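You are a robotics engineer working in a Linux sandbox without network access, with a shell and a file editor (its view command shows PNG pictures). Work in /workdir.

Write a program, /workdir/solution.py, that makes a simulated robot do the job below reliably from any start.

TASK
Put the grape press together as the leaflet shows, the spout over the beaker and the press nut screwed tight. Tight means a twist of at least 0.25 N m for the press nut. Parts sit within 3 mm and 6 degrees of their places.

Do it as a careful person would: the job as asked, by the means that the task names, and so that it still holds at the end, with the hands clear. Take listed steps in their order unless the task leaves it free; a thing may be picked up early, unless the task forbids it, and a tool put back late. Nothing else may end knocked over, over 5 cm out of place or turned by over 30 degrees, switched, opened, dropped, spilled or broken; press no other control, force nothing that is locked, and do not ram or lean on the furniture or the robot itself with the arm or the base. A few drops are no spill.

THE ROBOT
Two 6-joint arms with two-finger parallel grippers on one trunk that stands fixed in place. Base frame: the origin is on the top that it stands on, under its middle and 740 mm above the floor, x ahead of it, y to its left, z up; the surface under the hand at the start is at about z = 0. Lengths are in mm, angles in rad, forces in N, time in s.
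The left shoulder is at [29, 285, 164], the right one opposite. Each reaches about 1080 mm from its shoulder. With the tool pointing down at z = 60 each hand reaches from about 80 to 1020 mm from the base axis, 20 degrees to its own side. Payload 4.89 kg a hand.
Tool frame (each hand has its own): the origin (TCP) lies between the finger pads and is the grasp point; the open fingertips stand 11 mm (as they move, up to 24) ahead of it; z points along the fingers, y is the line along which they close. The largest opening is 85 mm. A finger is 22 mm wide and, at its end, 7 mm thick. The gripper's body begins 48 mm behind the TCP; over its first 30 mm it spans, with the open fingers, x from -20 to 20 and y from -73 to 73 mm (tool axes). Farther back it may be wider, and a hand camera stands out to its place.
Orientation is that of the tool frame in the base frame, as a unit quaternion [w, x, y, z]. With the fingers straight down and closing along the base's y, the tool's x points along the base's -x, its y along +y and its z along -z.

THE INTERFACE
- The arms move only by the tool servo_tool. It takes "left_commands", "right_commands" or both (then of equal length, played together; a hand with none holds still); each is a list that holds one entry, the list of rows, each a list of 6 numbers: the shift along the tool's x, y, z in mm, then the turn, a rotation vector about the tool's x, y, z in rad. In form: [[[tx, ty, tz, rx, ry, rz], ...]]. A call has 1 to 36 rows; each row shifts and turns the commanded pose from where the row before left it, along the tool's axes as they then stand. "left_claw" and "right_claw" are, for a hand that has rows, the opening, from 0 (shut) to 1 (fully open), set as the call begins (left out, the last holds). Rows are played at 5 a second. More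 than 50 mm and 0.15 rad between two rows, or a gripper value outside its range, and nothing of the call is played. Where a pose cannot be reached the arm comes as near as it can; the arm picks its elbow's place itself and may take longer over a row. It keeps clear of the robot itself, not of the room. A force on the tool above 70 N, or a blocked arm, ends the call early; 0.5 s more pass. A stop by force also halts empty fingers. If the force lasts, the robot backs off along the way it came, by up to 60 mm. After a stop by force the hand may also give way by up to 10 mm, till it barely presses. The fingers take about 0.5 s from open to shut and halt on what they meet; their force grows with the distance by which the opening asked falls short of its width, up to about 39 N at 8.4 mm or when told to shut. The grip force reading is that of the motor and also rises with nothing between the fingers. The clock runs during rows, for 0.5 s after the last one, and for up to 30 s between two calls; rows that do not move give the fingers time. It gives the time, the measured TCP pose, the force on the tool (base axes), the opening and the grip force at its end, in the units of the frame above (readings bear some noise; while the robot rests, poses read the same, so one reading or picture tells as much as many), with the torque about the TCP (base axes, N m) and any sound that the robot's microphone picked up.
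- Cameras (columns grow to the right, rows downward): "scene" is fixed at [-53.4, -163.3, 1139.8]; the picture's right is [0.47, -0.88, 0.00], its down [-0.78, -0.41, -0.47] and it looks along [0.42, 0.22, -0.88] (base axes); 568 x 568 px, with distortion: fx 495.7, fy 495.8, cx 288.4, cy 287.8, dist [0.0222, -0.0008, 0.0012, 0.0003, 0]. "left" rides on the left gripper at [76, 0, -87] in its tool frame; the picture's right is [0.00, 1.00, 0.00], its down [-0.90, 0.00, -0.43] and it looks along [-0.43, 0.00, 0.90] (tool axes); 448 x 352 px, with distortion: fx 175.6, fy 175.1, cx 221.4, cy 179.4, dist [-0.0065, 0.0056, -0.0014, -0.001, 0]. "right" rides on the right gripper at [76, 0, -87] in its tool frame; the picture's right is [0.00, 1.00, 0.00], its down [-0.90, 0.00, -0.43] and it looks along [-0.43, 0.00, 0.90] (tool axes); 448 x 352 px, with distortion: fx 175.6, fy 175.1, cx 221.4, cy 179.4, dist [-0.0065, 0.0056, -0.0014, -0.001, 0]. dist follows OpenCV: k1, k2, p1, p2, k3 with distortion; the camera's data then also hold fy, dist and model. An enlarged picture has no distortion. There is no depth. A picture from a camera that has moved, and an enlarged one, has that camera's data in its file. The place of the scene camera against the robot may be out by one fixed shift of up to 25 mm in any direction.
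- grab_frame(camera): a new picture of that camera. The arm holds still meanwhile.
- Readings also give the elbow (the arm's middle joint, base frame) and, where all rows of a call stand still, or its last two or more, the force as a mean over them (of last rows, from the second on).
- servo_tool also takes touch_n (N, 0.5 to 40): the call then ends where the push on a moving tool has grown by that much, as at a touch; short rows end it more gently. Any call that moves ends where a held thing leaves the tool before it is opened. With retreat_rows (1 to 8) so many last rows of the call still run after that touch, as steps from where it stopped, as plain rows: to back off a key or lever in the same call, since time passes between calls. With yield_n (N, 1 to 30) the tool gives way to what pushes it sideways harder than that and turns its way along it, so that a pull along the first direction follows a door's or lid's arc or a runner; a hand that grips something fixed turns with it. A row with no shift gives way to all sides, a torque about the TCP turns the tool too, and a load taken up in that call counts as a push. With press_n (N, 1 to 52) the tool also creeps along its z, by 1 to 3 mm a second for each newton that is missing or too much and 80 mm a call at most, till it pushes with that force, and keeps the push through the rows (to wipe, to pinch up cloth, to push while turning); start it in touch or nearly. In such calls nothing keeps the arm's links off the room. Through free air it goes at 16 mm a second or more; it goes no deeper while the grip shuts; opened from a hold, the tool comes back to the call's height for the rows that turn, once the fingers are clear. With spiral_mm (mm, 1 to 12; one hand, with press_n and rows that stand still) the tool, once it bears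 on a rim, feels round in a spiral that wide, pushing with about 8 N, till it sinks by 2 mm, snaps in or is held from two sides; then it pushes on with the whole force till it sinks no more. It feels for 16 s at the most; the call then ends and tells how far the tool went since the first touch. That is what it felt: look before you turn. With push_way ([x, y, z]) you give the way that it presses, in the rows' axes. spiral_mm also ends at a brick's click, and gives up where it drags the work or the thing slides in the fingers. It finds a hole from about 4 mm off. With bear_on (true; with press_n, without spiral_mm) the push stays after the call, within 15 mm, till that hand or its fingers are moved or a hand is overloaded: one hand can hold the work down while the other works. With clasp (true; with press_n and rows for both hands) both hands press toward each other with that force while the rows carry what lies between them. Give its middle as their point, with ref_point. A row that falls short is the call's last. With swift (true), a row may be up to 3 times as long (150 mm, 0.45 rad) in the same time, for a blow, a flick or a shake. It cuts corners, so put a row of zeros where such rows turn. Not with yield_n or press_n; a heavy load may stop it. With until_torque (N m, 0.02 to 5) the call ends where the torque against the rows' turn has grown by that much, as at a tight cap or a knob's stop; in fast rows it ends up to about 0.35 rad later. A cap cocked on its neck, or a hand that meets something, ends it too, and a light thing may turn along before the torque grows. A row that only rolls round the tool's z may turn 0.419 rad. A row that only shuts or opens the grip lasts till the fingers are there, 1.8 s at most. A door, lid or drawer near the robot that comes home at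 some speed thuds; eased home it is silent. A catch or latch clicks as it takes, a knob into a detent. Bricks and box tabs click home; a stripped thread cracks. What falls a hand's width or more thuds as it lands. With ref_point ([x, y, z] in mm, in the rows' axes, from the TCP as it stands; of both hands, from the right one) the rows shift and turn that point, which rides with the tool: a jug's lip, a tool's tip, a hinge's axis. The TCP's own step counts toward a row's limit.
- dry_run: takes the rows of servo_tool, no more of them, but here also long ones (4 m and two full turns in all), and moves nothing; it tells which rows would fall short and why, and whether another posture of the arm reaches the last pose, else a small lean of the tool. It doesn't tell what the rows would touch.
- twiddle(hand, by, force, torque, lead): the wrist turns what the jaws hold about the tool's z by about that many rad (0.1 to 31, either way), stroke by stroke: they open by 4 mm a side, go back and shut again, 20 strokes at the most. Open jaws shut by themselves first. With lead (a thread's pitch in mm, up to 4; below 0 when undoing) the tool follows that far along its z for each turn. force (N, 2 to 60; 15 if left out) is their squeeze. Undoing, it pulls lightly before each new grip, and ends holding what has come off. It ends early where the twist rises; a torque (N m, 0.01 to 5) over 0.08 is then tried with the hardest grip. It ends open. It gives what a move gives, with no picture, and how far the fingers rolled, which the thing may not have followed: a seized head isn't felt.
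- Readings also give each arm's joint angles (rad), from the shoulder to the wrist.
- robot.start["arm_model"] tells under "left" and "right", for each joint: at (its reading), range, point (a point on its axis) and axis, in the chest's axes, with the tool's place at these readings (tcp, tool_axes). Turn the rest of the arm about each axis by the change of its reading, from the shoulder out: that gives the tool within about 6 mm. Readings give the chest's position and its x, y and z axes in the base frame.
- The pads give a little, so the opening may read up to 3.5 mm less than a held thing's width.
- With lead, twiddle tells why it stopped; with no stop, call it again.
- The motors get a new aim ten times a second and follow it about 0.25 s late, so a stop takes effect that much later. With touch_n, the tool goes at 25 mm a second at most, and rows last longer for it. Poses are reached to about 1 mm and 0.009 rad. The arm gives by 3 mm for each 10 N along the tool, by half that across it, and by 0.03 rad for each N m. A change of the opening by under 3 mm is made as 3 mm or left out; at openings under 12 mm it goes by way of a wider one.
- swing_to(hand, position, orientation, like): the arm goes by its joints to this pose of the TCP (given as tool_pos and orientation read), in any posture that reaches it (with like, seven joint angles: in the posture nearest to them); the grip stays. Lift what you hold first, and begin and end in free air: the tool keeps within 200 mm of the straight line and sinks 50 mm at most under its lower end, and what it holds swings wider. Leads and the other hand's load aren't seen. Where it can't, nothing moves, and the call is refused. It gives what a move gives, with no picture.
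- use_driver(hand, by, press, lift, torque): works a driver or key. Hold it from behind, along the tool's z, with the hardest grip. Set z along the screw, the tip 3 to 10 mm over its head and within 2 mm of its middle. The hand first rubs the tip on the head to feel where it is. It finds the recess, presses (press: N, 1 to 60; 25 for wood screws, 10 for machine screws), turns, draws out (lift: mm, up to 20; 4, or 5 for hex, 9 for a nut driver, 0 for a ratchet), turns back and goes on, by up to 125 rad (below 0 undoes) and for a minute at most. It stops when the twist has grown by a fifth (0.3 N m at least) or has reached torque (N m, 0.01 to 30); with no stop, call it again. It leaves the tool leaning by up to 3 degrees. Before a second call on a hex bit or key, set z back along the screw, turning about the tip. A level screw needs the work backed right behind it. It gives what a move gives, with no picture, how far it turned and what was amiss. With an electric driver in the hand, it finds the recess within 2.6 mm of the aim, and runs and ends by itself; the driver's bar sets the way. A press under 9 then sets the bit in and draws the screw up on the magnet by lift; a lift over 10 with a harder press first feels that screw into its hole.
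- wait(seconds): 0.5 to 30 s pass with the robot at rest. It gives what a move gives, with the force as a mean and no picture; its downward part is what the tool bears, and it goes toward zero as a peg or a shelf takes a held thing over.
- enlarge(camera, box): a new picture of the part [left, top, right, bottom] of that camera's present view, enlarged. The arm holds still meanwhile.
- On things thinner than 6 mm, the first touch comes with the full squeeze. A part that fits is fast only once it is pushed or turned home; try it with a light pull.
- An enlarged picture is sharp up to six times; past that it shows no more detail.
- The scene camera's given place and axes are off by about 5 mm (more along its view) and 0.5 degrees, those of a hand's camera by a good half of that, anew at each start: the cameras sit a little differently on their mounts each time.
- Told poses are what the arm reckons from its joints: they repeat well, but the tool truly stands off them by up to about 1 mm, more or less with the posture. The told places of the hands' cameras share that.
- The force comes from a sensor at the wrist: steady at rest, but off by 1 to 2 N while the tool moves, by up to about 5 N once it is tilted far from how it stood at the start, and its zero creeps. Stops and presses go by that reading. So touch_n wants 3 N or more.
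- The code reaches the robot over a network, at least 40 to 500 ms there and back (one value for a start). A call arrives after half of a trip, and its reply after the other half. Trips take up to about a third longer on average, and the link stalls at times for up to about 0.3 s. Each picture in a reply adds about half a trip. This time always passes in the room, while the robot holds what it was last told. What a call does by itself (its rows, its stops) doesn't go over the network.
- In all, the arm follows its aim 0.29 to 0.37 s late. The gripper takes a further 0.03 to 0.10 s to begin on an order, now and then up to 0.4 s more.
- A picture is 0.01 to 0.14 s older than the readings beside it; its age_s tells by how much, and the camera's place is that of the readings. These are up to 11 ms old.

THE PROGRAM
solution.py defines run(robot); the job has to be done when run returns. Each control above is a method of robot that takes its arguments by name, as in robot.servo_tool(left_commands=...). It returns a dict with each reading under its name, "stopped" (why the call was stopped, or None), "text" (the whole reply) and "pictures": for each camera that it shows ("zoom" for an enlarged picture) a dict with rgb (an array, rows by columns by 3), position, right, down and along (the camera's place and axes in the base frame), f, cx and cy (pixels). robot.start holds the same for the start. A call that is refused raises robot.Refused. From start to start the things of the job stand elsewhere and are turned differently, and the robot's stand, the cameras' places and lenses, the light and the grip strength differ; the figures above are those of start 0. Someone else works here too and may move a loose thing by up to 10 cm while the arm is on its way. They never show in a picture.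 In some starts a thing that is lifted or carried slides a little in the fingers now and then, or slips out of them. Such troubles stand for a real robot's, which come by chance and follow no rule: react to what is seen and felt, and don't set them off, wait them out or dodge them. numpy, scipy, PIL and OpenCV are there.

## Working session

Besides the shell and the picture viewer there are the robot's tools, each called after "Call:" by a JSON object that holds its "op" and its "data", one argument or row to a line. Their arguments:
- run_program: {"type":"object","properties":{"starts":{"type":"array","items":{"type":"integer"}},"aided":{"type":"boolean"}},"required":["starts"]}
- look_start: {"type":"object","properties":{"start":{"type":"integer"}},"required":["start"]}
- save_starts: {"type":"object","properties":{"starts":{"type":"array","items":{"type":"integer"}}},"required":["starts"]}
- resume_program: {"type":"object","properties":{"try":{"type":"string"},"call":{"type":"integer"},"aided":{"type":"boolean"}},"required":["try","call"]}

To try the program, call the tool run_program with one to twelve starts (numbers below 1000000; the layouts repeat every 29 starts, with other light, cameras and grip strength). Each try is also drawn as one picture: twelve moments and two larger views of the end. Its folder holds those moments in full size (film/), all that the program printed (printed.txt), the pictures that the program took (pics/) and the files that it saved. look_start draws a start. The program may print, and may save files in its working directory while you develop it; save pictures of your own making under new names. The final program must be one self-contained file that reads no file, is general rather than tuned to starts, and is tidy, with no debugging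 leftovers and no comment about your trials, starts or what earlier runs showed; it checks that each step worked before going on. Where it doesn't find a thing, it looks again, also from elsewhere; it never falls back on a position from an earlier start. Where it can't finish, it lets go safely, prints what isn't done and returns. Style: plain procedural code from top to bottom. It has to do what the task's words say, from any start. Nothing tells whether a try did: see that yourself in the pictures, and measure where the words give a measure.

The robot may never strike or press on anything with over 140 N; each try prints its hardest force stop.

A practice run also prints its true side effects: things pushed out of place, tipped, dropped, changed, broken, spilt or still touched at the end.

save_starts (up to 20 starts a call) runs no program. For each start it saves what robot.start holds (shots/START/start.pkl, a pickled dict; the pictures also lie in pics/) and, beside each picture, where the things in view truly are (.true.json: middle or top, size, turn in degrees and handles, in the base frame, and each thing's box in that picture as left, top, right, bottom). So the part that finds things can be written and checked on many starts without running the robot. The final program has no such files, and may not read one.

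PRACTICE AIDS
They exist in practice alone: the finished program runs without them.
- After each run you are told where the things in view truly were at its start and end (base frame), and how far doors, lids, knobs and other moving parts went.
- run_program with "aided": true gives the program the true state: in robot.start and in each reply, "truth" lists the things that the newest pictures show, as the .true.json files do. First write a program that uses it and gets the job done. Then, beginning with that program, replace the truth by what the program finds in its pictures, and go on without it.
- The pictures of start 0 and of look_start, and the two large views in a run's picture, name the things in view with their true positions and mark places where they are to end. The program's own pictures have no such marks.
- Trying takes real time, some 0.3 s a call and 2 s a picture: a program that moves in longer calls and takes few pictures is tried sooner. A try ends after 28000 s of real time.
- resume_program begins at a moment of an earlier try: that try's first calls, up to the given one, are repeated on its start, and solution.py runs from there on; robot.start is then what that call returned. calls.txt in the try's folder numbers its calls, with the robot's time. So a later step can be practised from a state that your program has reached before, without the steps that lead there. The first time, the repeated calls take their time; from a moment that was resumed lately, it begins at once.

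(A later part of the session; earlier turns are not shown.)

```bash
cd /workdir && cat src/c_vision.py
```

```text
# ---------------------------------------------------------------- pictures

def camera_pose(hand, tool):
    mount = STATE["mount"][hand]
    pose = tool @ shift(*(CAMERA_PLACE + mount[:3])) @ turn(*mount[3:])
    pose[:3, :3] = pose[:3, :3] @ CAMERA_AXES
    return pose


def project(view, points):
    seen = moved(inverse(camera_pose(view["hand"], view["tool"])), points)
    return view["centre"] + view["f"] * seen[..., :2] / np.maximum(seen[..., 2:], 1.0)


def sample(image, pixels):
    flat = pixels.reshape(-1, pixels.shape[-2], 2).astype(np.float32)
    values = cv2.remap(image, flat, None, cv2.INTER_LINEAR, borderMode=cv2.BORDER_CONSTANT)
    return values.reshape(*pixels.shape[:-1], -1)


def make_view(hand, picture, tool, opening):
    """A picture with what is needed to match edges in it."""
    raw = picture["rgb"].astype(np.float32)
    smooth = cv2.GaussianBlur(raw, (0, 0), 1.0)
    across = cv2.Sobel(smooth, cv2.CV_32F, 1, 0) / 8
    down = cv2.Sobel(smooth, cv2.CV_32F, 0, 1) / 8
    xx, yy, xy = (across * across).sum(2), (down * down).sum(2), (across * down).sum(2)
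    grain = max(0.5, float(np.sqrt(np.percentile(xx + yy, 35))))
    floor = (1.5 * grain + 0.012 * smooth.mean(2)) ** 2 * 2
    ways = np.dstack([xx - yy, 2 * xy]) / (xx + yy + floor)[..., None]
    return {"hand": hand, "tool": tool, "opening": opening, "image": smooth, "ways": ways, "grain": grain,
            "f": picture["f"], "centre": np.array([picture["cx"], picture["cy"]])}


# ---------------------------------------------------------------- shapes

def box_edges(size, chamfer=0.0):
    """The edges of a box that stands on z = 0, as pairs of corners."""
    x, y, z = size[0] / 2, size[1] / 2, size[2]
    corners = [(x, y), (-x, y), (-x, -y), (x, -y)]
    edges = []
    for (xa, ya), (xb, yb) in zip(corners, corners[1:] + corners[:1]):
        edges += [((xa, ya, h), (xb, yb, h)) for h in (chamfer, z - chamfer)]
        edges.append(((xa, ya, chamfer), (xa, ya, z - chamfer)))
    return edges


def make_shape(name):
    """Edge points with their directions, and the solids that can hide them."""
    edges, boxes, walls, section = [], [], [], None
    if name in OUTLINES:
        outline = OUTLINES[name]
        edges = [circle(r, z, int(np.clip(1.6 * r, 24, 90))) for r, z in outline if r > 0]
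        section = np.zeros((4 * 240, 4 * 90), np.uint8)
        cv2.fillPoly(section, [np.round(4 * np.array(outline)).astype(np.int32)], 1)
        section = cv2.erode(section, np.ones((3, 3), np.uint8))
        walls = [(ra, za, zb) for (ra, za), (rb, zb) in zip(outline, outline[1:]) if ra == rb and 8 < zb - za < 100]
    if name == "pan":
        edges = [(p[p[:, 0] < 73], t[p[:, 0] < 73]) for p, t in edges]
        edges += [segment((80, y, 23.5), (105, y, 23.5), 1.5) for y in (-12, -9, 9, 12)]
    if name == "nut":
        edges += [segment((17 * s, y, 15.6), (44 * s, y, 15.6), 2.0) for s in (-1, 1) for y in (-5, 5)]
    if name == "stand":
        corners = [(95, 95), (-175.5, 95), (-175.5, -95), (95, -95)]
        edges += [segment((*a, BOARD_TOP), (*b, BOARD_TOP), 6.0) for a, b in zip(corners, corners[1:] + corners[:1])]
        points, ways = circle(27.1, BOARD_TOP, 40)
        edges.append((points + [RECESS_X, 0, 0], ways))
    if name == "stave":
        edges = [segment(a, b, 1.0 if a[2] == b[2] else 4.0) for a, b in box_edges(STAVE_SIZE, 1.5)]
        boxes = [(np.array([0, 0, 50.0]), STAVE_SIZE / 2 - [0.2, 0.2, 0.8])]
    if name == "rack":
        for x, y in RACK_PLACES:
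            for a, b in box_edges(STAVE_SIZE, 1.5):
                if max(a[2], b[2]) > 50:
                    a = (a[0], a[1], max(a[2], 22))
                    edges.append(segment(np.add(a, [x, y, 0]), np.add(b, [x, y, 0]), 4.0 if a[2] > 50 else 14.0))
            boxes.append((np.array([x, y, 50.0]), STAVE_SIZE / 2 - [0.2, 0.2, 0.8]))
    return {"points": np.vstack([e[0] for e in edges]), "ways": np.vstack([e[1] for e in edges]),
            "boxes": boxes, "walls": walls, "section": section}


SHAPES = {name: make_shape(name) for name in [*OUTLINES, "stave", "rack"]}


def inside(name, points):
    shape = SHAPES[name]
    found = np.zeros(points.shape[:-1], bool)
    if shape["section"] is not None:
        rows, columns = shape["section"].shape
        column = np.minimum(np.round(4 * np.hypot(points[..., 0], points[..., 1])), columns - 1).astype(int)
        row = np.clip(np.round(4 * points[..., 2]), -1, rows - 1).astype(int)
        found |= shape["section"][row, column] > 0
    for middle, half in shape["boxes"]:
        found |= (np.abs(points - middle) < half).all(-1)
    return found


def fingertip(opening):
    """How far the fingertips stand ahead of the TCP."""
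    return float(np.interp(opening, [0, 26, 38, 51, 68, 85], [24, 24, 23, 21, 17, 11]))


def inside_gripper(points, opening):
    x, y, z = np.abs(points[..., 0]), np.abs(points[..., 1]) - opening / 2, points[..., 2] - fingertip(opening)
    pads = (x < 12) & (y > -0.3) & (y < 14) & (z < 1) & (z > -45)
    links = (x < 20) & (y > np.minimum(0, z + 42)) & (y < 60) & (z < -33)
    return pads | links


def seen_edges(name, pose, view, others=()):
    """Those edge points of a thing that the camera can see, in the thing's frame."""
    shape = SHAPES[name]
    eye = moved(inverse(pose), place_of(camera_pose(view["hand"], view["tool"])))
    edges = [(shape["points"], shape["ways"])]
    for radius, low, high in shape["walls"]:
        if length(eye[:2]) > 1.3 * radius:
            for side in (-1, 1):
                angle = np.arctan2(eye[1], eye[0]) + side * np.arccos(radius / length(eye[:2]))
                x, y = radius * np.cos(angle), radius * np.sin(angle)
                edges.append(segment((x, y, low), (x, y, high), 2.5))
    points, ways = np.vstack([e[0] for e in edges]), np.vstack([e[1] for e in edges])
    pixels = project(view, moved(pose, points))
    rows, columns = view["image"].shape[:2]
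    keep = (pixels > 3).all(1) & (pixels[:, 0] < columns - 4) & (pixels[:, 1] < rows - 4)
    points, ways = points[keep], ways[keep]
    sight = eye - points
    far = np.linalg.norm(sight, axis=1, keepdims=True)
    steps = np.minimum(np.r_[0.7:20:1.0, 20:170:2.5], far)
    rays = points[:, None] + steps[..., None] * (sight / far)[:, None]
    hidden = inside(name, rays).any(1)
    for other, where in others:
        hidden |= inside(other, moved(inverse(where) @ pose, rays[:, 2:])).any(1)
    near_hand = eye - np.minimum(np.r_[40:150:3.0], far)[..., None] * (sight / far)[:, None]
    hidden |= inside_gripper(moved(inverse(view["tool"]) @ pose, near_hand), view["opening"]).any(1)
    return points[~hidden], ways[~hidden]


def edge_pixels(view, pose, points, ways):
    """Where edge points fall in the picture, and the edges' normals there."""
    pixels = project(view, moved(pose, points))
    along = project(view, moved(pose, points + 0.2 * ways)) - pixels
    along /= np.maximum(np.linalg.norm(along, axis=1, keepdims=True), 1e-9)
    return pixels, np.stack([along[:, 1], -along[:, 0]], 1)


# ---------------------------------------------------------------- fitting

def nearest_edges(view, pixels, normals, reach):
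    """The offset of the likeliest picture edge along each normal, and whether there is one."""
    steps = np.arange(-reach - 1.0, reach + 1.01, 0.5)
    along = np.stack([-normals[:, 1], normals[:, 0]], 1)
    lines = pixels[:, None] + steps[:, None] * normals[:, None]
    rows, columns = view["image"].shape[:2]
    profile = sum(sample(view["image"], np.clip(lines + side * along[:, None], 0, [columns - 1, rows - 1]))
                  for side in (-2.0, 0.0, 2.0)) / 3
    slope = np.linalg.norm(profile[:, 2:] - profile[:, :-2], axis=2)
    steps = steps[2:-2]
    before, here, after = slope[:, :-2], slope[:, 1:-1], slope[:, 2:]
    peaks = (here >= before) & (here >= after) & (here > 1.8 * view["grain"])
    best = np.argmax(peaks * np.sqrt(here) * np.exp(-(steps / reach) ** 2), 1)
    pick = np.arange(len(best)), best
    bend = np.minimum(before[pick] - 2 * here[pick] + after[pick], -1e-6)
    return steps[best] + np.clip(0.25 * (before[pick] - after[pick]) / bend, -0.5, 0.5), peaks[pick]


def support(name, pose, view, others=()):
    """How well the thing's edges lie on edges of the picture: about 0 (not at all) to 1."""
    points, ways = seen_edges(name, pose, view, others)
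    if len(points) < 15:
        return 0.0
    pixels, normals = edge_pixels(view, pose, points, ways)
    offsets, found = nearest_edges(view, pixels, normals, 3)
    doubled = np.stack([normals[:, 0] ** 2 - normals[:, 1] ** 2, 2 * normals[:, 0] * normals[:, 1]], 1)
    agree = (sample(view["ways"], pixels[None])[0] * doubled).sum(1)
    return float(np.mean(found * np.exp(-(offsets / 2.0) ** 2) * np.clip(2 * agree, 0, 1)))


def refine(name, pose, views, loose, reaches=(8, 5, 3, 3), others=(), calibrate=False):
    """Draws a pose onto the pictures' edges. loose tells how far each of its six freedoms may go.

    With calibrate, the camera's place on its mount is solved for as well.
    """
    first, hand = pose, views[0]["hand"]
    stiffness = 1 / np.r_[loose, [6, 6, 6, 0.01, 0.01, 0.01] if calibrate else [1e-6] * 6] ** 2
    for reach in reaches:
        matches = []
        for view in views:
            points, ways = seen_edges(name, pose, view, others)
            if len(points) >= 10:
                pixels, normals = edge_pixels(view, pose, points, ways)
                offsets, found = nearest_edges(view, pixels, normals, reach)
                matches.append((view, points[found], normals[found], (pixels + offsets[:, None] * normals)[found]))
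        for _ in range(4 if matches else 0):
            slopes, misses = [], []
            for view, points, normals, targets in matches:
                camera, world = camera_pose(hand, view["tool"]), moved(pose, points)
                seen = moved(inverse(camera), world)
                pull = np.c_[normals, -(normals * seen[:, :2]).sum(1) / seen[:, 2]] @ camera[:3, :3].T
                pull *= view["f"] / seen[:, 2:]
                axes = view["tool"][:3, :3]
                slopes.append(np.c_[pull, np.cross(world - place_of(pose), pull),
                                    -pull @ axes, -np.cross(world - place_of(camera), pull) @ axes])
                misses.append(((project(view, world) - targets) * normals).sum(1))
            slopes, misses = np.vstack(slopes), np.concatenate(misses)
            weights = 0.3 / (1 + (misses / (0.3 * reach)) ** 2)
            drift = np.r_[place_of(pose) - place_of(first), turn_of(pose @ inverse(first)),
                          STATE["mount"][hand] * calibrate]
            step = -np.linalg.solve(slopes.T @ (slopes * weights[:, None]) + np.diag(stiffness),
                                    slopes.T @ (weights * misses) + stiffness * drift)
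            pose = shift(*(place_of(pose) + step[:3])) @ turn(*step[3:6]) @ shift(*-place_of(pose)) @ pose
            if calibrate:
                STATE["mount"][hand] = STATE["mount"][hand] + step[6:]
    return pose


def slide_to_fit(name, guesses, view, reach, others=()):
    """Slides each guessed pose across the picture by up to reach; gives (score, pose), the best first."""
    eye = camera_pose(view["hand"], view["tool"])
    ways_map = cv2.GaussianBlur(view["ways"], (0, 0), 2.0)
    results = []
    for pose in guesses:
        points, ways = seen_edges(name, pose, view, others)
        if len(points) < 15:
            continue
        points, ways = points[::1 + len(points) // 200], ways[::1 + len(points) // 200]
        pixels, normals = edge_pixels(view, pose, points, ways)
        middle = moved(pose, points.mean(0))
        scale = view["f"] / max(moved(inverse(eye), middle)[2], 1.0)
        span = np.arange(-round(reach * scale / 3), round(reach * scale / 3) + 1) * 3.0
        slides = np.stack(np.meshgrid(span, span), -1).reshape(-1, 2)
        doubled = np.stack([normals[:, 0] ** 2 - normals[:, 1] ** 2, 2 * normals[:, 0] * normals[:, 1]], 1)
        scores = (sample(ways_map, pixels + slides[:, None]) * doubled).sum(2).mean(1)
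        best = int(np.argmax(scores))
        step, sight = eye[:3, :2] @ slides[best] / scale, middle - place_of(eye)
        if abs(sight[2]) > 0.5 * length(sight):
            step -= sight * step[2] / sight[2]
        results.append((float(scores[best]), shift(*step) @ pose))
    return sorted(results, key=lambda result: -result[0])


def best_fit(name, guesses, views, reach, loose, others=(), keep=5):
    """The pose that fits all views best, from many guesses, with its worst support in any view."""
    fits = []
    for _, pose in slide_to_fit(name, guesses, views[0], reach, others)[:keep]:
        pose = refine(name, pose, views[:1], loose, (10, 6, 4), others)
        pose = refine(name, pose, views, loose, (8, 5, 3, 3) if len(views) > 1 else (3, 3), others)
        supports = [support(name, pose, view, others) for view in views]
        fits.append((np.mean(supports), min(supports), pose))
    if not fits:
        return guesses[0], 0.0
    _, worst, pose = max(fits, key=lambda fit: fit[0])
    return pose, worst


# ---------------------------------------------------------------- finding by colour

def colour_features(view):
    """The picture in the terms of COLOURS; the camera's colour cast is kept from its first picture."""
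    logs = np.log(view["image"] + 4)
    features = np.dstack([logs[..., 0] - logs[..., 1], logs[..., 2] - logs[..., 1], logs[..., 1]])
    if view["hand"] not in STATE["cast"]:
        blueness = features[..., 1] - features[..., 0]
        mat = features[blueness > np.percentile(blueness, 98) - 0.15]
        STATE["cast"][view["hand"]] = np.median(mat[:, :2], 0) - COLOURS["mat"][0][:2]
    features[..., :2] -= STATE["cast"][view["hand"]]
    ground = np.zeros(features.shape[:2], bool)
    for colour in ("mat", "table", "oak"):
        ground |= np.abs(features[..., :2] - COLOURS[colour][0][:2]).max(2) < 0.08
    features[..., 2] -= np.median(features[..., 2][ground] if ground.mean() > 0.05 else features[..., 2])
    return features


def likeness(features, colour):
    middle, spread = COLOURS[colour]
    return np.exp(-0.5 * (((features - middle) / spread) ** 2).sum(-1)).astype(np.float32)


def plan_grid(view, cell=2.0):
    """The x and y of a square grid on the table under the camera."""
    x, y, z = place_of(camera_pose(view["hand"], view["tool"]))
    span = np.arange(-0.85 * z, 0.85 * z, cell)
    return np.stack(np.meshgrid(x + span, y + span, indexing="ij"), -1)


def plan_of(view, image, grid, height):
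    """An image of the view laid out on the grid at this height, with the gripper blanked."""
    pixels = project(view, np.dstack([grid, np.full(grid.shape[:2], float(height))]))
    ahead = pixels[..., 1] < view["centre"][1] + 0.14 * view["f"]
    return sample(image, pixels)[..., 0] * ahead


def spots(name, view, count=4):
    """The likeliest places of a thing in a picture from above, as (score, point), the best first."""
    height, rings = LOOKS[name]
    features, grid = colour_features(view), plan_grid(view)
    score = plan_of(view, np.ones(features.shape[:2], np.float32), grid, height)
    for colour, inner, outer, level in rings:
        radii = 2.0 * np.hypot(*np.mgrid[-outer // 2:outer // 2 + 1, -outer // 2:outer // 2 + 1])
        ring = ((radii >= inner) & (radii <= outer)).astype(np.float32)
        plan = plan_of(view, likeness(features, colour.split()[-1]), grid, level)
        share = np.clip(cv2.filter2D(plan, -1, ring / ring.sum()), 0, 1)
        score *= (1 - share) ** 2 if colour.startswith("not") else share
    found = []
    for _ in range(count):
        best = np.unravel_index(np.argmax(score), score.shape)
        found.append((float(score[best]), np.r_[grid[best], height]))
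        score[np.linalg.norm(grid - grid[best], axis=2) < 40] = 0
    return found
```

```bash
cd /workdir && cat my/lib0.py my/off.py my/sheet.py
```

```text
import numpy as np
from scipy.spatial.transform import Rotation as Rot
DOWN = np.array([[-1.,0,0],[0,1,0],[0,0,-1]])
CAM = np.array([76.,0,-87])
S = {}
def rz(a): return Rot.from_rotvec([0,0,a]).as_matrix()
def ry(a): return Rot.from_rotvec([0,a,0]).as_matrix()
def rx(a): return Rot.from_rotvec([a,0,0]).as_matrix()
def pose(hand):
    r=S['r']; q=r[hand+'_orientation']
    return np.array(r[hand+'_tool_pos'],float), Rot.from_quat([q[1],q[2],q[3],q[0]]).as_matrix()
def rows_to(p0,R0,p1,R1,step=45,ang=0.14):
    rv=Rot.from_matrix(R0.T@R1).as_rotvec()
    n=max(1,int(np.ceil(max(np.linalg.norm(p1-p0)/step,np.linalg.norm(rv)/ang))))
    rows=[];R=R0
    for i in range(n):
        rows.append([*map(float,R.T@(p1-p0)/n),*map(float,rv/n)])
        R=R@Rot.from_rotvec(rv/n).as_matrix()
    return rows
def move(robot,hand,p,R,step=45,**kw):
    p0,R0=pose(hand)
    rows=rows_to(p0,R0,np.array(p,float),R,step)
    for i in range(0,len(rows),36):
        S['r']=robot.servo_tool(**{hand+'_commands':[rows[i:i+36]]},**kw)
    print(hand,np.round(p,1),'->',S['r'][hand+'_tool_pos'],S['r']['stopped'])
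    return S['r']
def cam_pose(campos,target,yaw=None):
    campos=np.array(campos,float); d=np.array(target,float)-campos
    if yaw is None: yaw=np.arctan2(d[1],d[0])
    h=d[0]*np.cos(yaw)+d[1]*np.sin(yaw)
    pitch=np.arctan2(h,-d[2])-np.arcsin(0.43)
    R=rz(yaw)@ry(-pitch)@DOWN
    return campos-R@CAM,R
def project(pic,P):
    d=np.atleast_2d(P)-pic['position']
    x=d@pic['right']/(d@pic['along']); y=d@pic['down']/(d@pic['along'])
    return np.stack([pic['cx']+pic['f']*x,pic['cy']+pic['f']*y],-1)
def zoom(robot,hand,box):
    return robot.enlarge(camera=hand,box=[int(b) for b in box])['pictures']['zoom']
import pickle
LOG=[]
def view(robot,hand,target,radius,tag):
    p,R=pose(hand)
    cp=p+R@CAM; ax=R@np.array([[0,1,0],[-.903,0,-.43],[-.43,0,.903]]).T
    d=(np.array(target,float)-cp)@ax
    u,v=221.4+175.6*d[0]/d[2],179.4+175.1*d[1]/d[2]
    h=max(29.4,175.6*radius/d[2]); w=h*448/352
    u=np.clip(u,w,448-w); v=np.clip(v,h,352-h)
    z=zoom(robot,hand,[round(u-w),round(v-h),round(u+w),round(v+h)])
    z=dict(z); z.update(tag=tag,hand=hand,p=p,R=R,joints=S['r'][hand+'_joint angles'],width=S['r'][hand+'_gripper_width'])
    LOG.append(z)
    return z
def save(): pickle.dump(LOG,open('log.pkl','wb'))
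BASE={'left':np.array([60.,420]),'right':np.array([60.,-420])}
def heading(hand,p):
    d=np.array(p[:2])-BASE[hand]
    return np.arctan2(d[1],d[0])+(1 if hand=='left' else -1)*np.arcsin(min(1,127/np.linalg.norm(d)))
def split(hand,p,R):
    q=Rot.from_matrix(R@DOWN.T).as_quat(); h=heading(hand,p)
    yaw=(2*np.arctan2(q[2],q[3])-h+np.pi)%(2*np.pi)-np.pi+h
    return yaw,Rot.from_matrix(rz(-yaw)@R@DOWN.T).as_rotvec()
def move(robot,hand,p,R,step=45,quiet=True,**kw):
    p0,R0=pose(hand); p=np.array(p,float)
    y0,s0=split(hand,p0,R0); y1,s1=split(hand,p,R)
    n=max(1,int(np.ceil(max(np.linalg.norm(p-p0)/step,(abs(y1-y0)+np.linalg.norm(s1-s0))/0.14))))
    rows=[];Ra=R0
    for i in range(1,n+1):
        Rb=rz(y0+(y1-y0)*i/n)@Rot.from_rotvec(s0+(s1-s0)*i/n).as_matrix()@DOWN
        rows.append([*map(float,Ra.T@(p-p0)/n),*map(float,Rot.from_matrix(Ra.T@Rb).as_rotvec())]); Ra=Rb
    rows+=[[0.]*6]
    for i in range(0,len(rows),36):
        S['r']=robot.servo_tool(**{hand+'_commands':[rows[i:i+36]]},**kw)
    q,Q=pose(hand)
    if not quiet or S['r']['stopped'] or np.linalg.norm(q-p)>2: print(hand,np.round(p,1),'err',np.round(q-p,1),np.round(1000*Rot.from_matrix(Q@R.T).as_rotvec()),S['r']['stopped'])
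    return S['r']
def orbit(robot,hand,T,rad,tag,cams):
    for c in cams:
        c=np.array(c,float); yaw=c[3] if len(c)>3 else None
        p,R=cam_pose(np.array(T)+c[:3],T,yaw)
        p,R=cam_pose(np.array(T)+c[:3],np.array(T)-R[:,0]*0.15*np.linalg.norm(c[:3]),yaw)
        move(robot,hand,p,R)
        view(robot,hand,T,rad,tag)
import sys,pickle,json,time
exec(open('/workdir/src/a_head.py').read()+open('/workdir/src/c_vision.py').read())
np.set_printoptions(precision=2,suppress=True,linewidth=200)
def reset(M=None):
    STATE.update(mount={h:np.zeros(6) for h in('left','right')},cast={})
    if M:
        for h in M: STATE['mount'][h]=np.r_[M[h][:3],M[h][3:]/1000]
def V(c):
    T=np.eye(4);T[:3,:3]=c['R'];T[:3,3]=c['p']
    v=make_view(c['hand'],c,T,c.get('width',85)); v['rgb']=c['rgb']; return v
def overlay(view,name,pose,others=(),scale=1,im=None):
    if im is None: im=cv2.resize(view['rgb'],None,fx=scale,fy=scale,interpolation=cv2.INTER_CUBIC)
    P,W=seen_edges(name,pose,view,others)
    if len(P):
      for u,v in (project(view,moved(pose,P))+.5)*scale-.5: cv2.circle(im,(int(round(u*16)),int(round(v*16))),11,(0,255,0),-1,cv2.LINE_AA,4)
    return im
def sheet(ims,cols=4,out='/workdir/my/v.png',scale=1):
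    ims=list(ims)
    while len(ims)%cols: ims.append(0*ims[0])
    im=np.vstack([np.hstack(ims[i:i+cols]) for i in range(0,len(ims),cols)])[...,::-1]
    cv2.imwrite(out,cv2.resize(im,None,fx=scale,fy=scale,interpolation=cv2.INTER_AREA))
def truth(s):
    th={}
    for ss in (s%29,s%29+29):
      for c in ['scene','left','right']:
        try:
            for t in json.load(open(f'/workdir/shots/{ss}/pics/000_{c}.true.json'))['things']: th.setdefault(t['name'],[]).append(t)
        except FileNotFoundError: pass
    return th
import sys,numpy as np,cv2
# usage: sheet.py out cols scale files...
out,cols,scale=sys.argv[1],int(sys.argv[2]),float(sys.argv[3])
ims=[]
for f in sys.argv[4:]:
    im=cv2.imread(f); im=cv2.resize(im,None,fx=scale,fy=scale,interpolation=cv2.INTER_AREA if scale<1 else cv2.INTER_CUBIC)
    cv2.putText(im,f.split('/')[-1][:-4],(4,14),0,0.45,(0,255,255),1); ims.append(im)
h=max(i.shape[0] for i in ims); w=max(i.shape[1] for i in ims)
S=np.zeros((h*((len(ims)+cols-1)//cols),w*cols,3),np.uint8)
for k,im in enumerate(ims): S[k//cols*h:k//cols*h+im.shape[0],k%cols*w:k%cols*w+im.shape[1]]=im
cv2.imwrite(out,S)
```

```bash
cd /workdir && cat my/tab.py my/t11.py; ls runs runs/009_start1 runs/009_start1/pics; python3 -c "
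import pickle
s=pickle.load(open('shots/0/start.pkl','rb'))
for k,v in s.items():
    if k not in ('pictures','text'): print(k,v)
"; cat shots/0/pics/000_scene.true.json | head -c 3000
```

```text
import json,glob,pickle,collections
allt={}
for s in range(40):
    th={}
    st=[]
    for c in ['scene','left','right']:
        for t in json.load(open(f'shots/{s}/pics/000_{c}.true.json'))['things']:
            key=(t['name'],tuple(t['centre']))
            th[key]=t
    allt[s]=th
names=sorted({k[0] for s in allt for k in allt[s]})
print(names)
for n in names:
    print('==',n)
    for s in range(40):
        L=[t for k,t in allt[s].items() if k[0]==n]
        if n=='stave':
            L=sorted(L,key=lambda t:t['centre'][1]); print(s,len(L),[(t['centre'],t['yaw'],t['tilt']) for t in L[:1]+L[-1:]])
        else:
            print(s,[(t['centre'],t['size'],t['yaw'],t['tilt'],t['foot_top_z'],t.get('handles')) for t in L])
exec(open('my/off.py').read())
for s in range(1,13):
    A=[V(c) for c in pickle.load(open(f'runs/009_start{s}/log.pkl','rb'))]; reset()
    colour_features(A[1])
    o=f'{s} '
    for n,i in (('stand',0),('beaker',1),('pan',1),('hoop',1),('washer',1),('nut',1),('strainer',2),('plate',2),('block',2)):
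        f=spots(n,A[i]); o+=f"{n} {f[0][1][0]:.0f},{f[0][1][1]:.0f} "+'/'.join('%.0f'%(100*a[0]) for a in f[:3 if n=='block' else 2])+' | '
    print(o)
runs:
003_start0
004_start0
005_start0
006_start0
007_start0
008_start0
009_start1
009_start10
009_start11
009_start12
009_start2
009_start3
009_start4
009_start5
009_start6
009_start7
009_start8
009_start9

runs/009_start1:
calls.txt
film
film.png
log.pkl
pics
printed.txt
solution.py

runs/009_start1/pics:
000_left.json
000_left.png
000_right.json
000_right.png
000_scene.json
000_scene.png
006_zoom.json
006_zoom.png
008_zoom.json
008_zoom.png
009_zoom.json
009_zoom.png
stopped None
time_s 0.0
left_tool_pos [533.3, 174.0, 286.9]
left_orientation [0.0, -0.001, 1.0, -0.001]
left_wrist_force [0.0, 0.0, 0.0]
left_moment [0.0, 0.0, 0.0]
left_gripper_width 85.1
left_gripper_force 0.0
left_joint angles [0.225, 0.068, 0.0, 1.653, 1.721, 1.569, 0.227]
left_elbow [86.9, 407.2, 588.0]
right_tool_pos [534.4, -337.2, 316.6]
right_orientation [0.001, 0.001, 1.0, 0.0]
right_wrist_force [0.0, 0.0, 0.0]
right_moment [0.0, 0.0, 0.0]
right_gripper_width 85.1
right_gripper_force 0.1
right_joint angles [-0.11, -0.068, 0.0, 1.714, 1.648, 1.571, -0.108]
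right_elbow [31.9, -410.0, 588.0]
chest position [-0.3, -0.2, 164.1]
chest axes [[1.0, 0.0, 0.0], [0.0, 1.0, 0.0], [0.0, 0.0, 1.0]]
arm_model {'left': {'at': [0.2248, 0.06789, 0.0, 1.65352, 1.72142, 1.56957, 0.22707], 'range': [[-2.96706, 2.96706], [-1.65806, 1.95477], [0.0, 0.0], [0.03491, 2.86234], [-1.15192, 4.76475], [-2.96706, 2.96706], [-3.05433, 3.05433]], 'point': [[60.0, 420.0, 0.0], [29.2, 285.5, 0.0], [29.2, 285.5, 0.0], [86.6, 406.7, 424.1], [464.4, 320.3, 365.2], [436.1, 196.5, 365.2], [533.5, 174.1, 265.2]], 'axis': [[0.0, 0.0, -1.0], [0.223, 0.9748, 0.0], [0.0, 0.0, 0.0], [0.223, 0.9748, 0.0], [-0.223, -0.9748, 0.0], [0.9748, -0.223, -0.0001], [0.0004, 0.0012, 1.0]], 'slides': [False, False, False, False, False, False, False], 'tcp': [533.4, 173.9, 123.1], 'tool_axes': [[-1.0, -0.0022, 0.0004], [-0.0022, 1.0, -0.0012], [-0.0004, -0.0012, -1.0]]}, 'right': {'at': [-0.10926, -0.06789, 0.0, 1.71409, 1.64777, 1.57062, -0.10786], 'range': [[-2.96706, 2.96706], [-1.65806, 1.95477], [0.0, 0.0], [0.03491, 2.86234], [-1.15192, 4.76475], [-2.96706, 2.96706], [-3.05433, 3.05433]], 'point': [[60.0, -420.0, 0.0], [75.0, -282.8, 0.0], [75.0, -282.8, 0.0], [32.1, -409.9, 424.1], [420.6, -452.5, 394.5], [434.5, -326.3, 394.5], [534.0, -337.2, 294.7]], 'axis': [[0.0, 0.0, 1.0], [0.109, 0.994, 0.0], [0.0, 0.0, 0.0], [0.109, 0.994, 0.0], [-0.109, -0.994, 0.0], [-0.994, 0.109, -0.0017], [0.0017, -0.0001, -1.0]], 'slides': [False, False, False, False, False, False, False], 'tcp': [534.3, -337.2, 152.7], 'tool_axes': [[-1.0, 0.0014, -0.0017], [0.0014, 1.0, -0.0001], [0.0017, -0.0001, -1.0]]}}
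{"time_s": 0.0, "things": [{"name": "press stand", "centre": [350.0, 70.0, 112.0], "size": [190.0, 270.0, 225.0], "yaw": -90.0, "tilt": 0, "foot_top_z": [0.0, 225.0], "box": [213, 272, 334, 399]}, {"name": "juice pan", "centre": [403.0, 500.0, 27.0], "size": [157.0, 186.0, 26.0], "yaw": 178.0, "tilt": 0, "foot_top_z": [14.0, 40.0], "box": [111, 219, 177, 273]}, {"name": "top hoop", "centre": [210.0, 463.0, 22.0], "size": [130.0, 130.0, 18.0], "yaw": -22.0, "tilt": 12, "foot_top_z": [-3.0, 47.0], "box": [83, 283, 135, 335]}, {"name": "enamel beaker", "centre": [454.0, 240.0, 38.0], "size": [52.0, 52.0, 47.0], "yaw": -94.0, "tilt": 0, "foot_top_z": [14.0, 61.0], "box": [225, 252, 247, 279]}, {"name": "thrust washer", "centre": [229.0, 323.0, 25.0], "size": [41.0, 39.0, 5.0], "yaw": -94.0, "tilt": 0, "foot_top_z": [22.0, 27.0], "box": [152, 318, 169, 334]}, {"name": "stave", "centre": [453.0, -102.0, 64.0], "size": [26.0, 9.0, 100.0], "yaw": -90.0, "tilt": 0, "foot_top_z": [14.0, 114.0], "box": [352, 306, 368, 329]}, {"name": "stave", "centre": [453.0, -158.0, 64.0], "size": [26.0, 9.0, 100.0], "yaw": -90.0, "tilt": 0, "foot_top_z": [14.0, 114.0], "box": [374, 316, 392, 339]}, {"name": "stave", "centre": [454.0, -214.0, 64.0], "size": [26.0, 9.0, 100.0], "yaw": -90.0, "tilt": 0, "foot_top_z": [14.0, 114.0], "box": [395, 327, 415, 349]}, {"name": "stave", "centre": [454.0, -270.0, 64.0], "size": [26.0, 9.0, 100.0], "yaw": -90.0, "tilt": 0, "foot_top_z": [14.0, 114.0], "box": [418, 338, 439, 359]}, {"name": "stave", "centre": [454.0, -326.0, 64.0], "size": [26.0, 9.0, 100.0], "yaw": -90.0, "tilt": 0, "foot_top_z": [14.0, 114.0], "box": [441, 349, 464, 370]}, {"name": "stave", "centre": [508.0, -101.0, 64.0], "size": [26.0, 9.0, 100.0], "yaw": -90.0, "tilt": 0, "foot_top_z": [14.0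, 114.0], "box": [361, 287, 377, 310]}, {"name": "stave", "centre": [508.0, -157.0, 64.0], "size": [26.0, 9.0, 100.0], "yaw": -90.0, "tilt": 0, "foot_top_z": [14.0, 114.0], "box": [383, 298, 401, 320]}, {"name": "stave", "centre": [509.0, -213.0, 64.0], "size": [26.0, 9.0, 100.0], "yaw": -90.0, "tilt": 0, "foot_top_z": [14.0, 114.0], "box": [404, 307, 423, 329]}, {"name": "stave", "centre": [509.0, -269.0, 64.0], "size": [26.0, 9.0, 100.0], "yaw": -90.0, "tilt": 0, "foot_top_z": [14.0, 114.0], "box": [426, 318, 447, 340]}, {"name": "stave", "centre": [509.0, -325.0, 64.0], "size": [26.0, 9.0, 100.0], "yaw": -90.0, "tilt": 0, "foot_top_z": [14.0, 114.0], "box": [448, 328, 471, 349]}, {"name": "strainer disc", "centre": [358.0, -129.0, 23.0], "size": [85.0, 85.0, 17.0], "yaw": -90.0, "tilt": 0, "foot_top_z": [14.0, 31.0], "box": [334, 348, 370, 382]}]}
```

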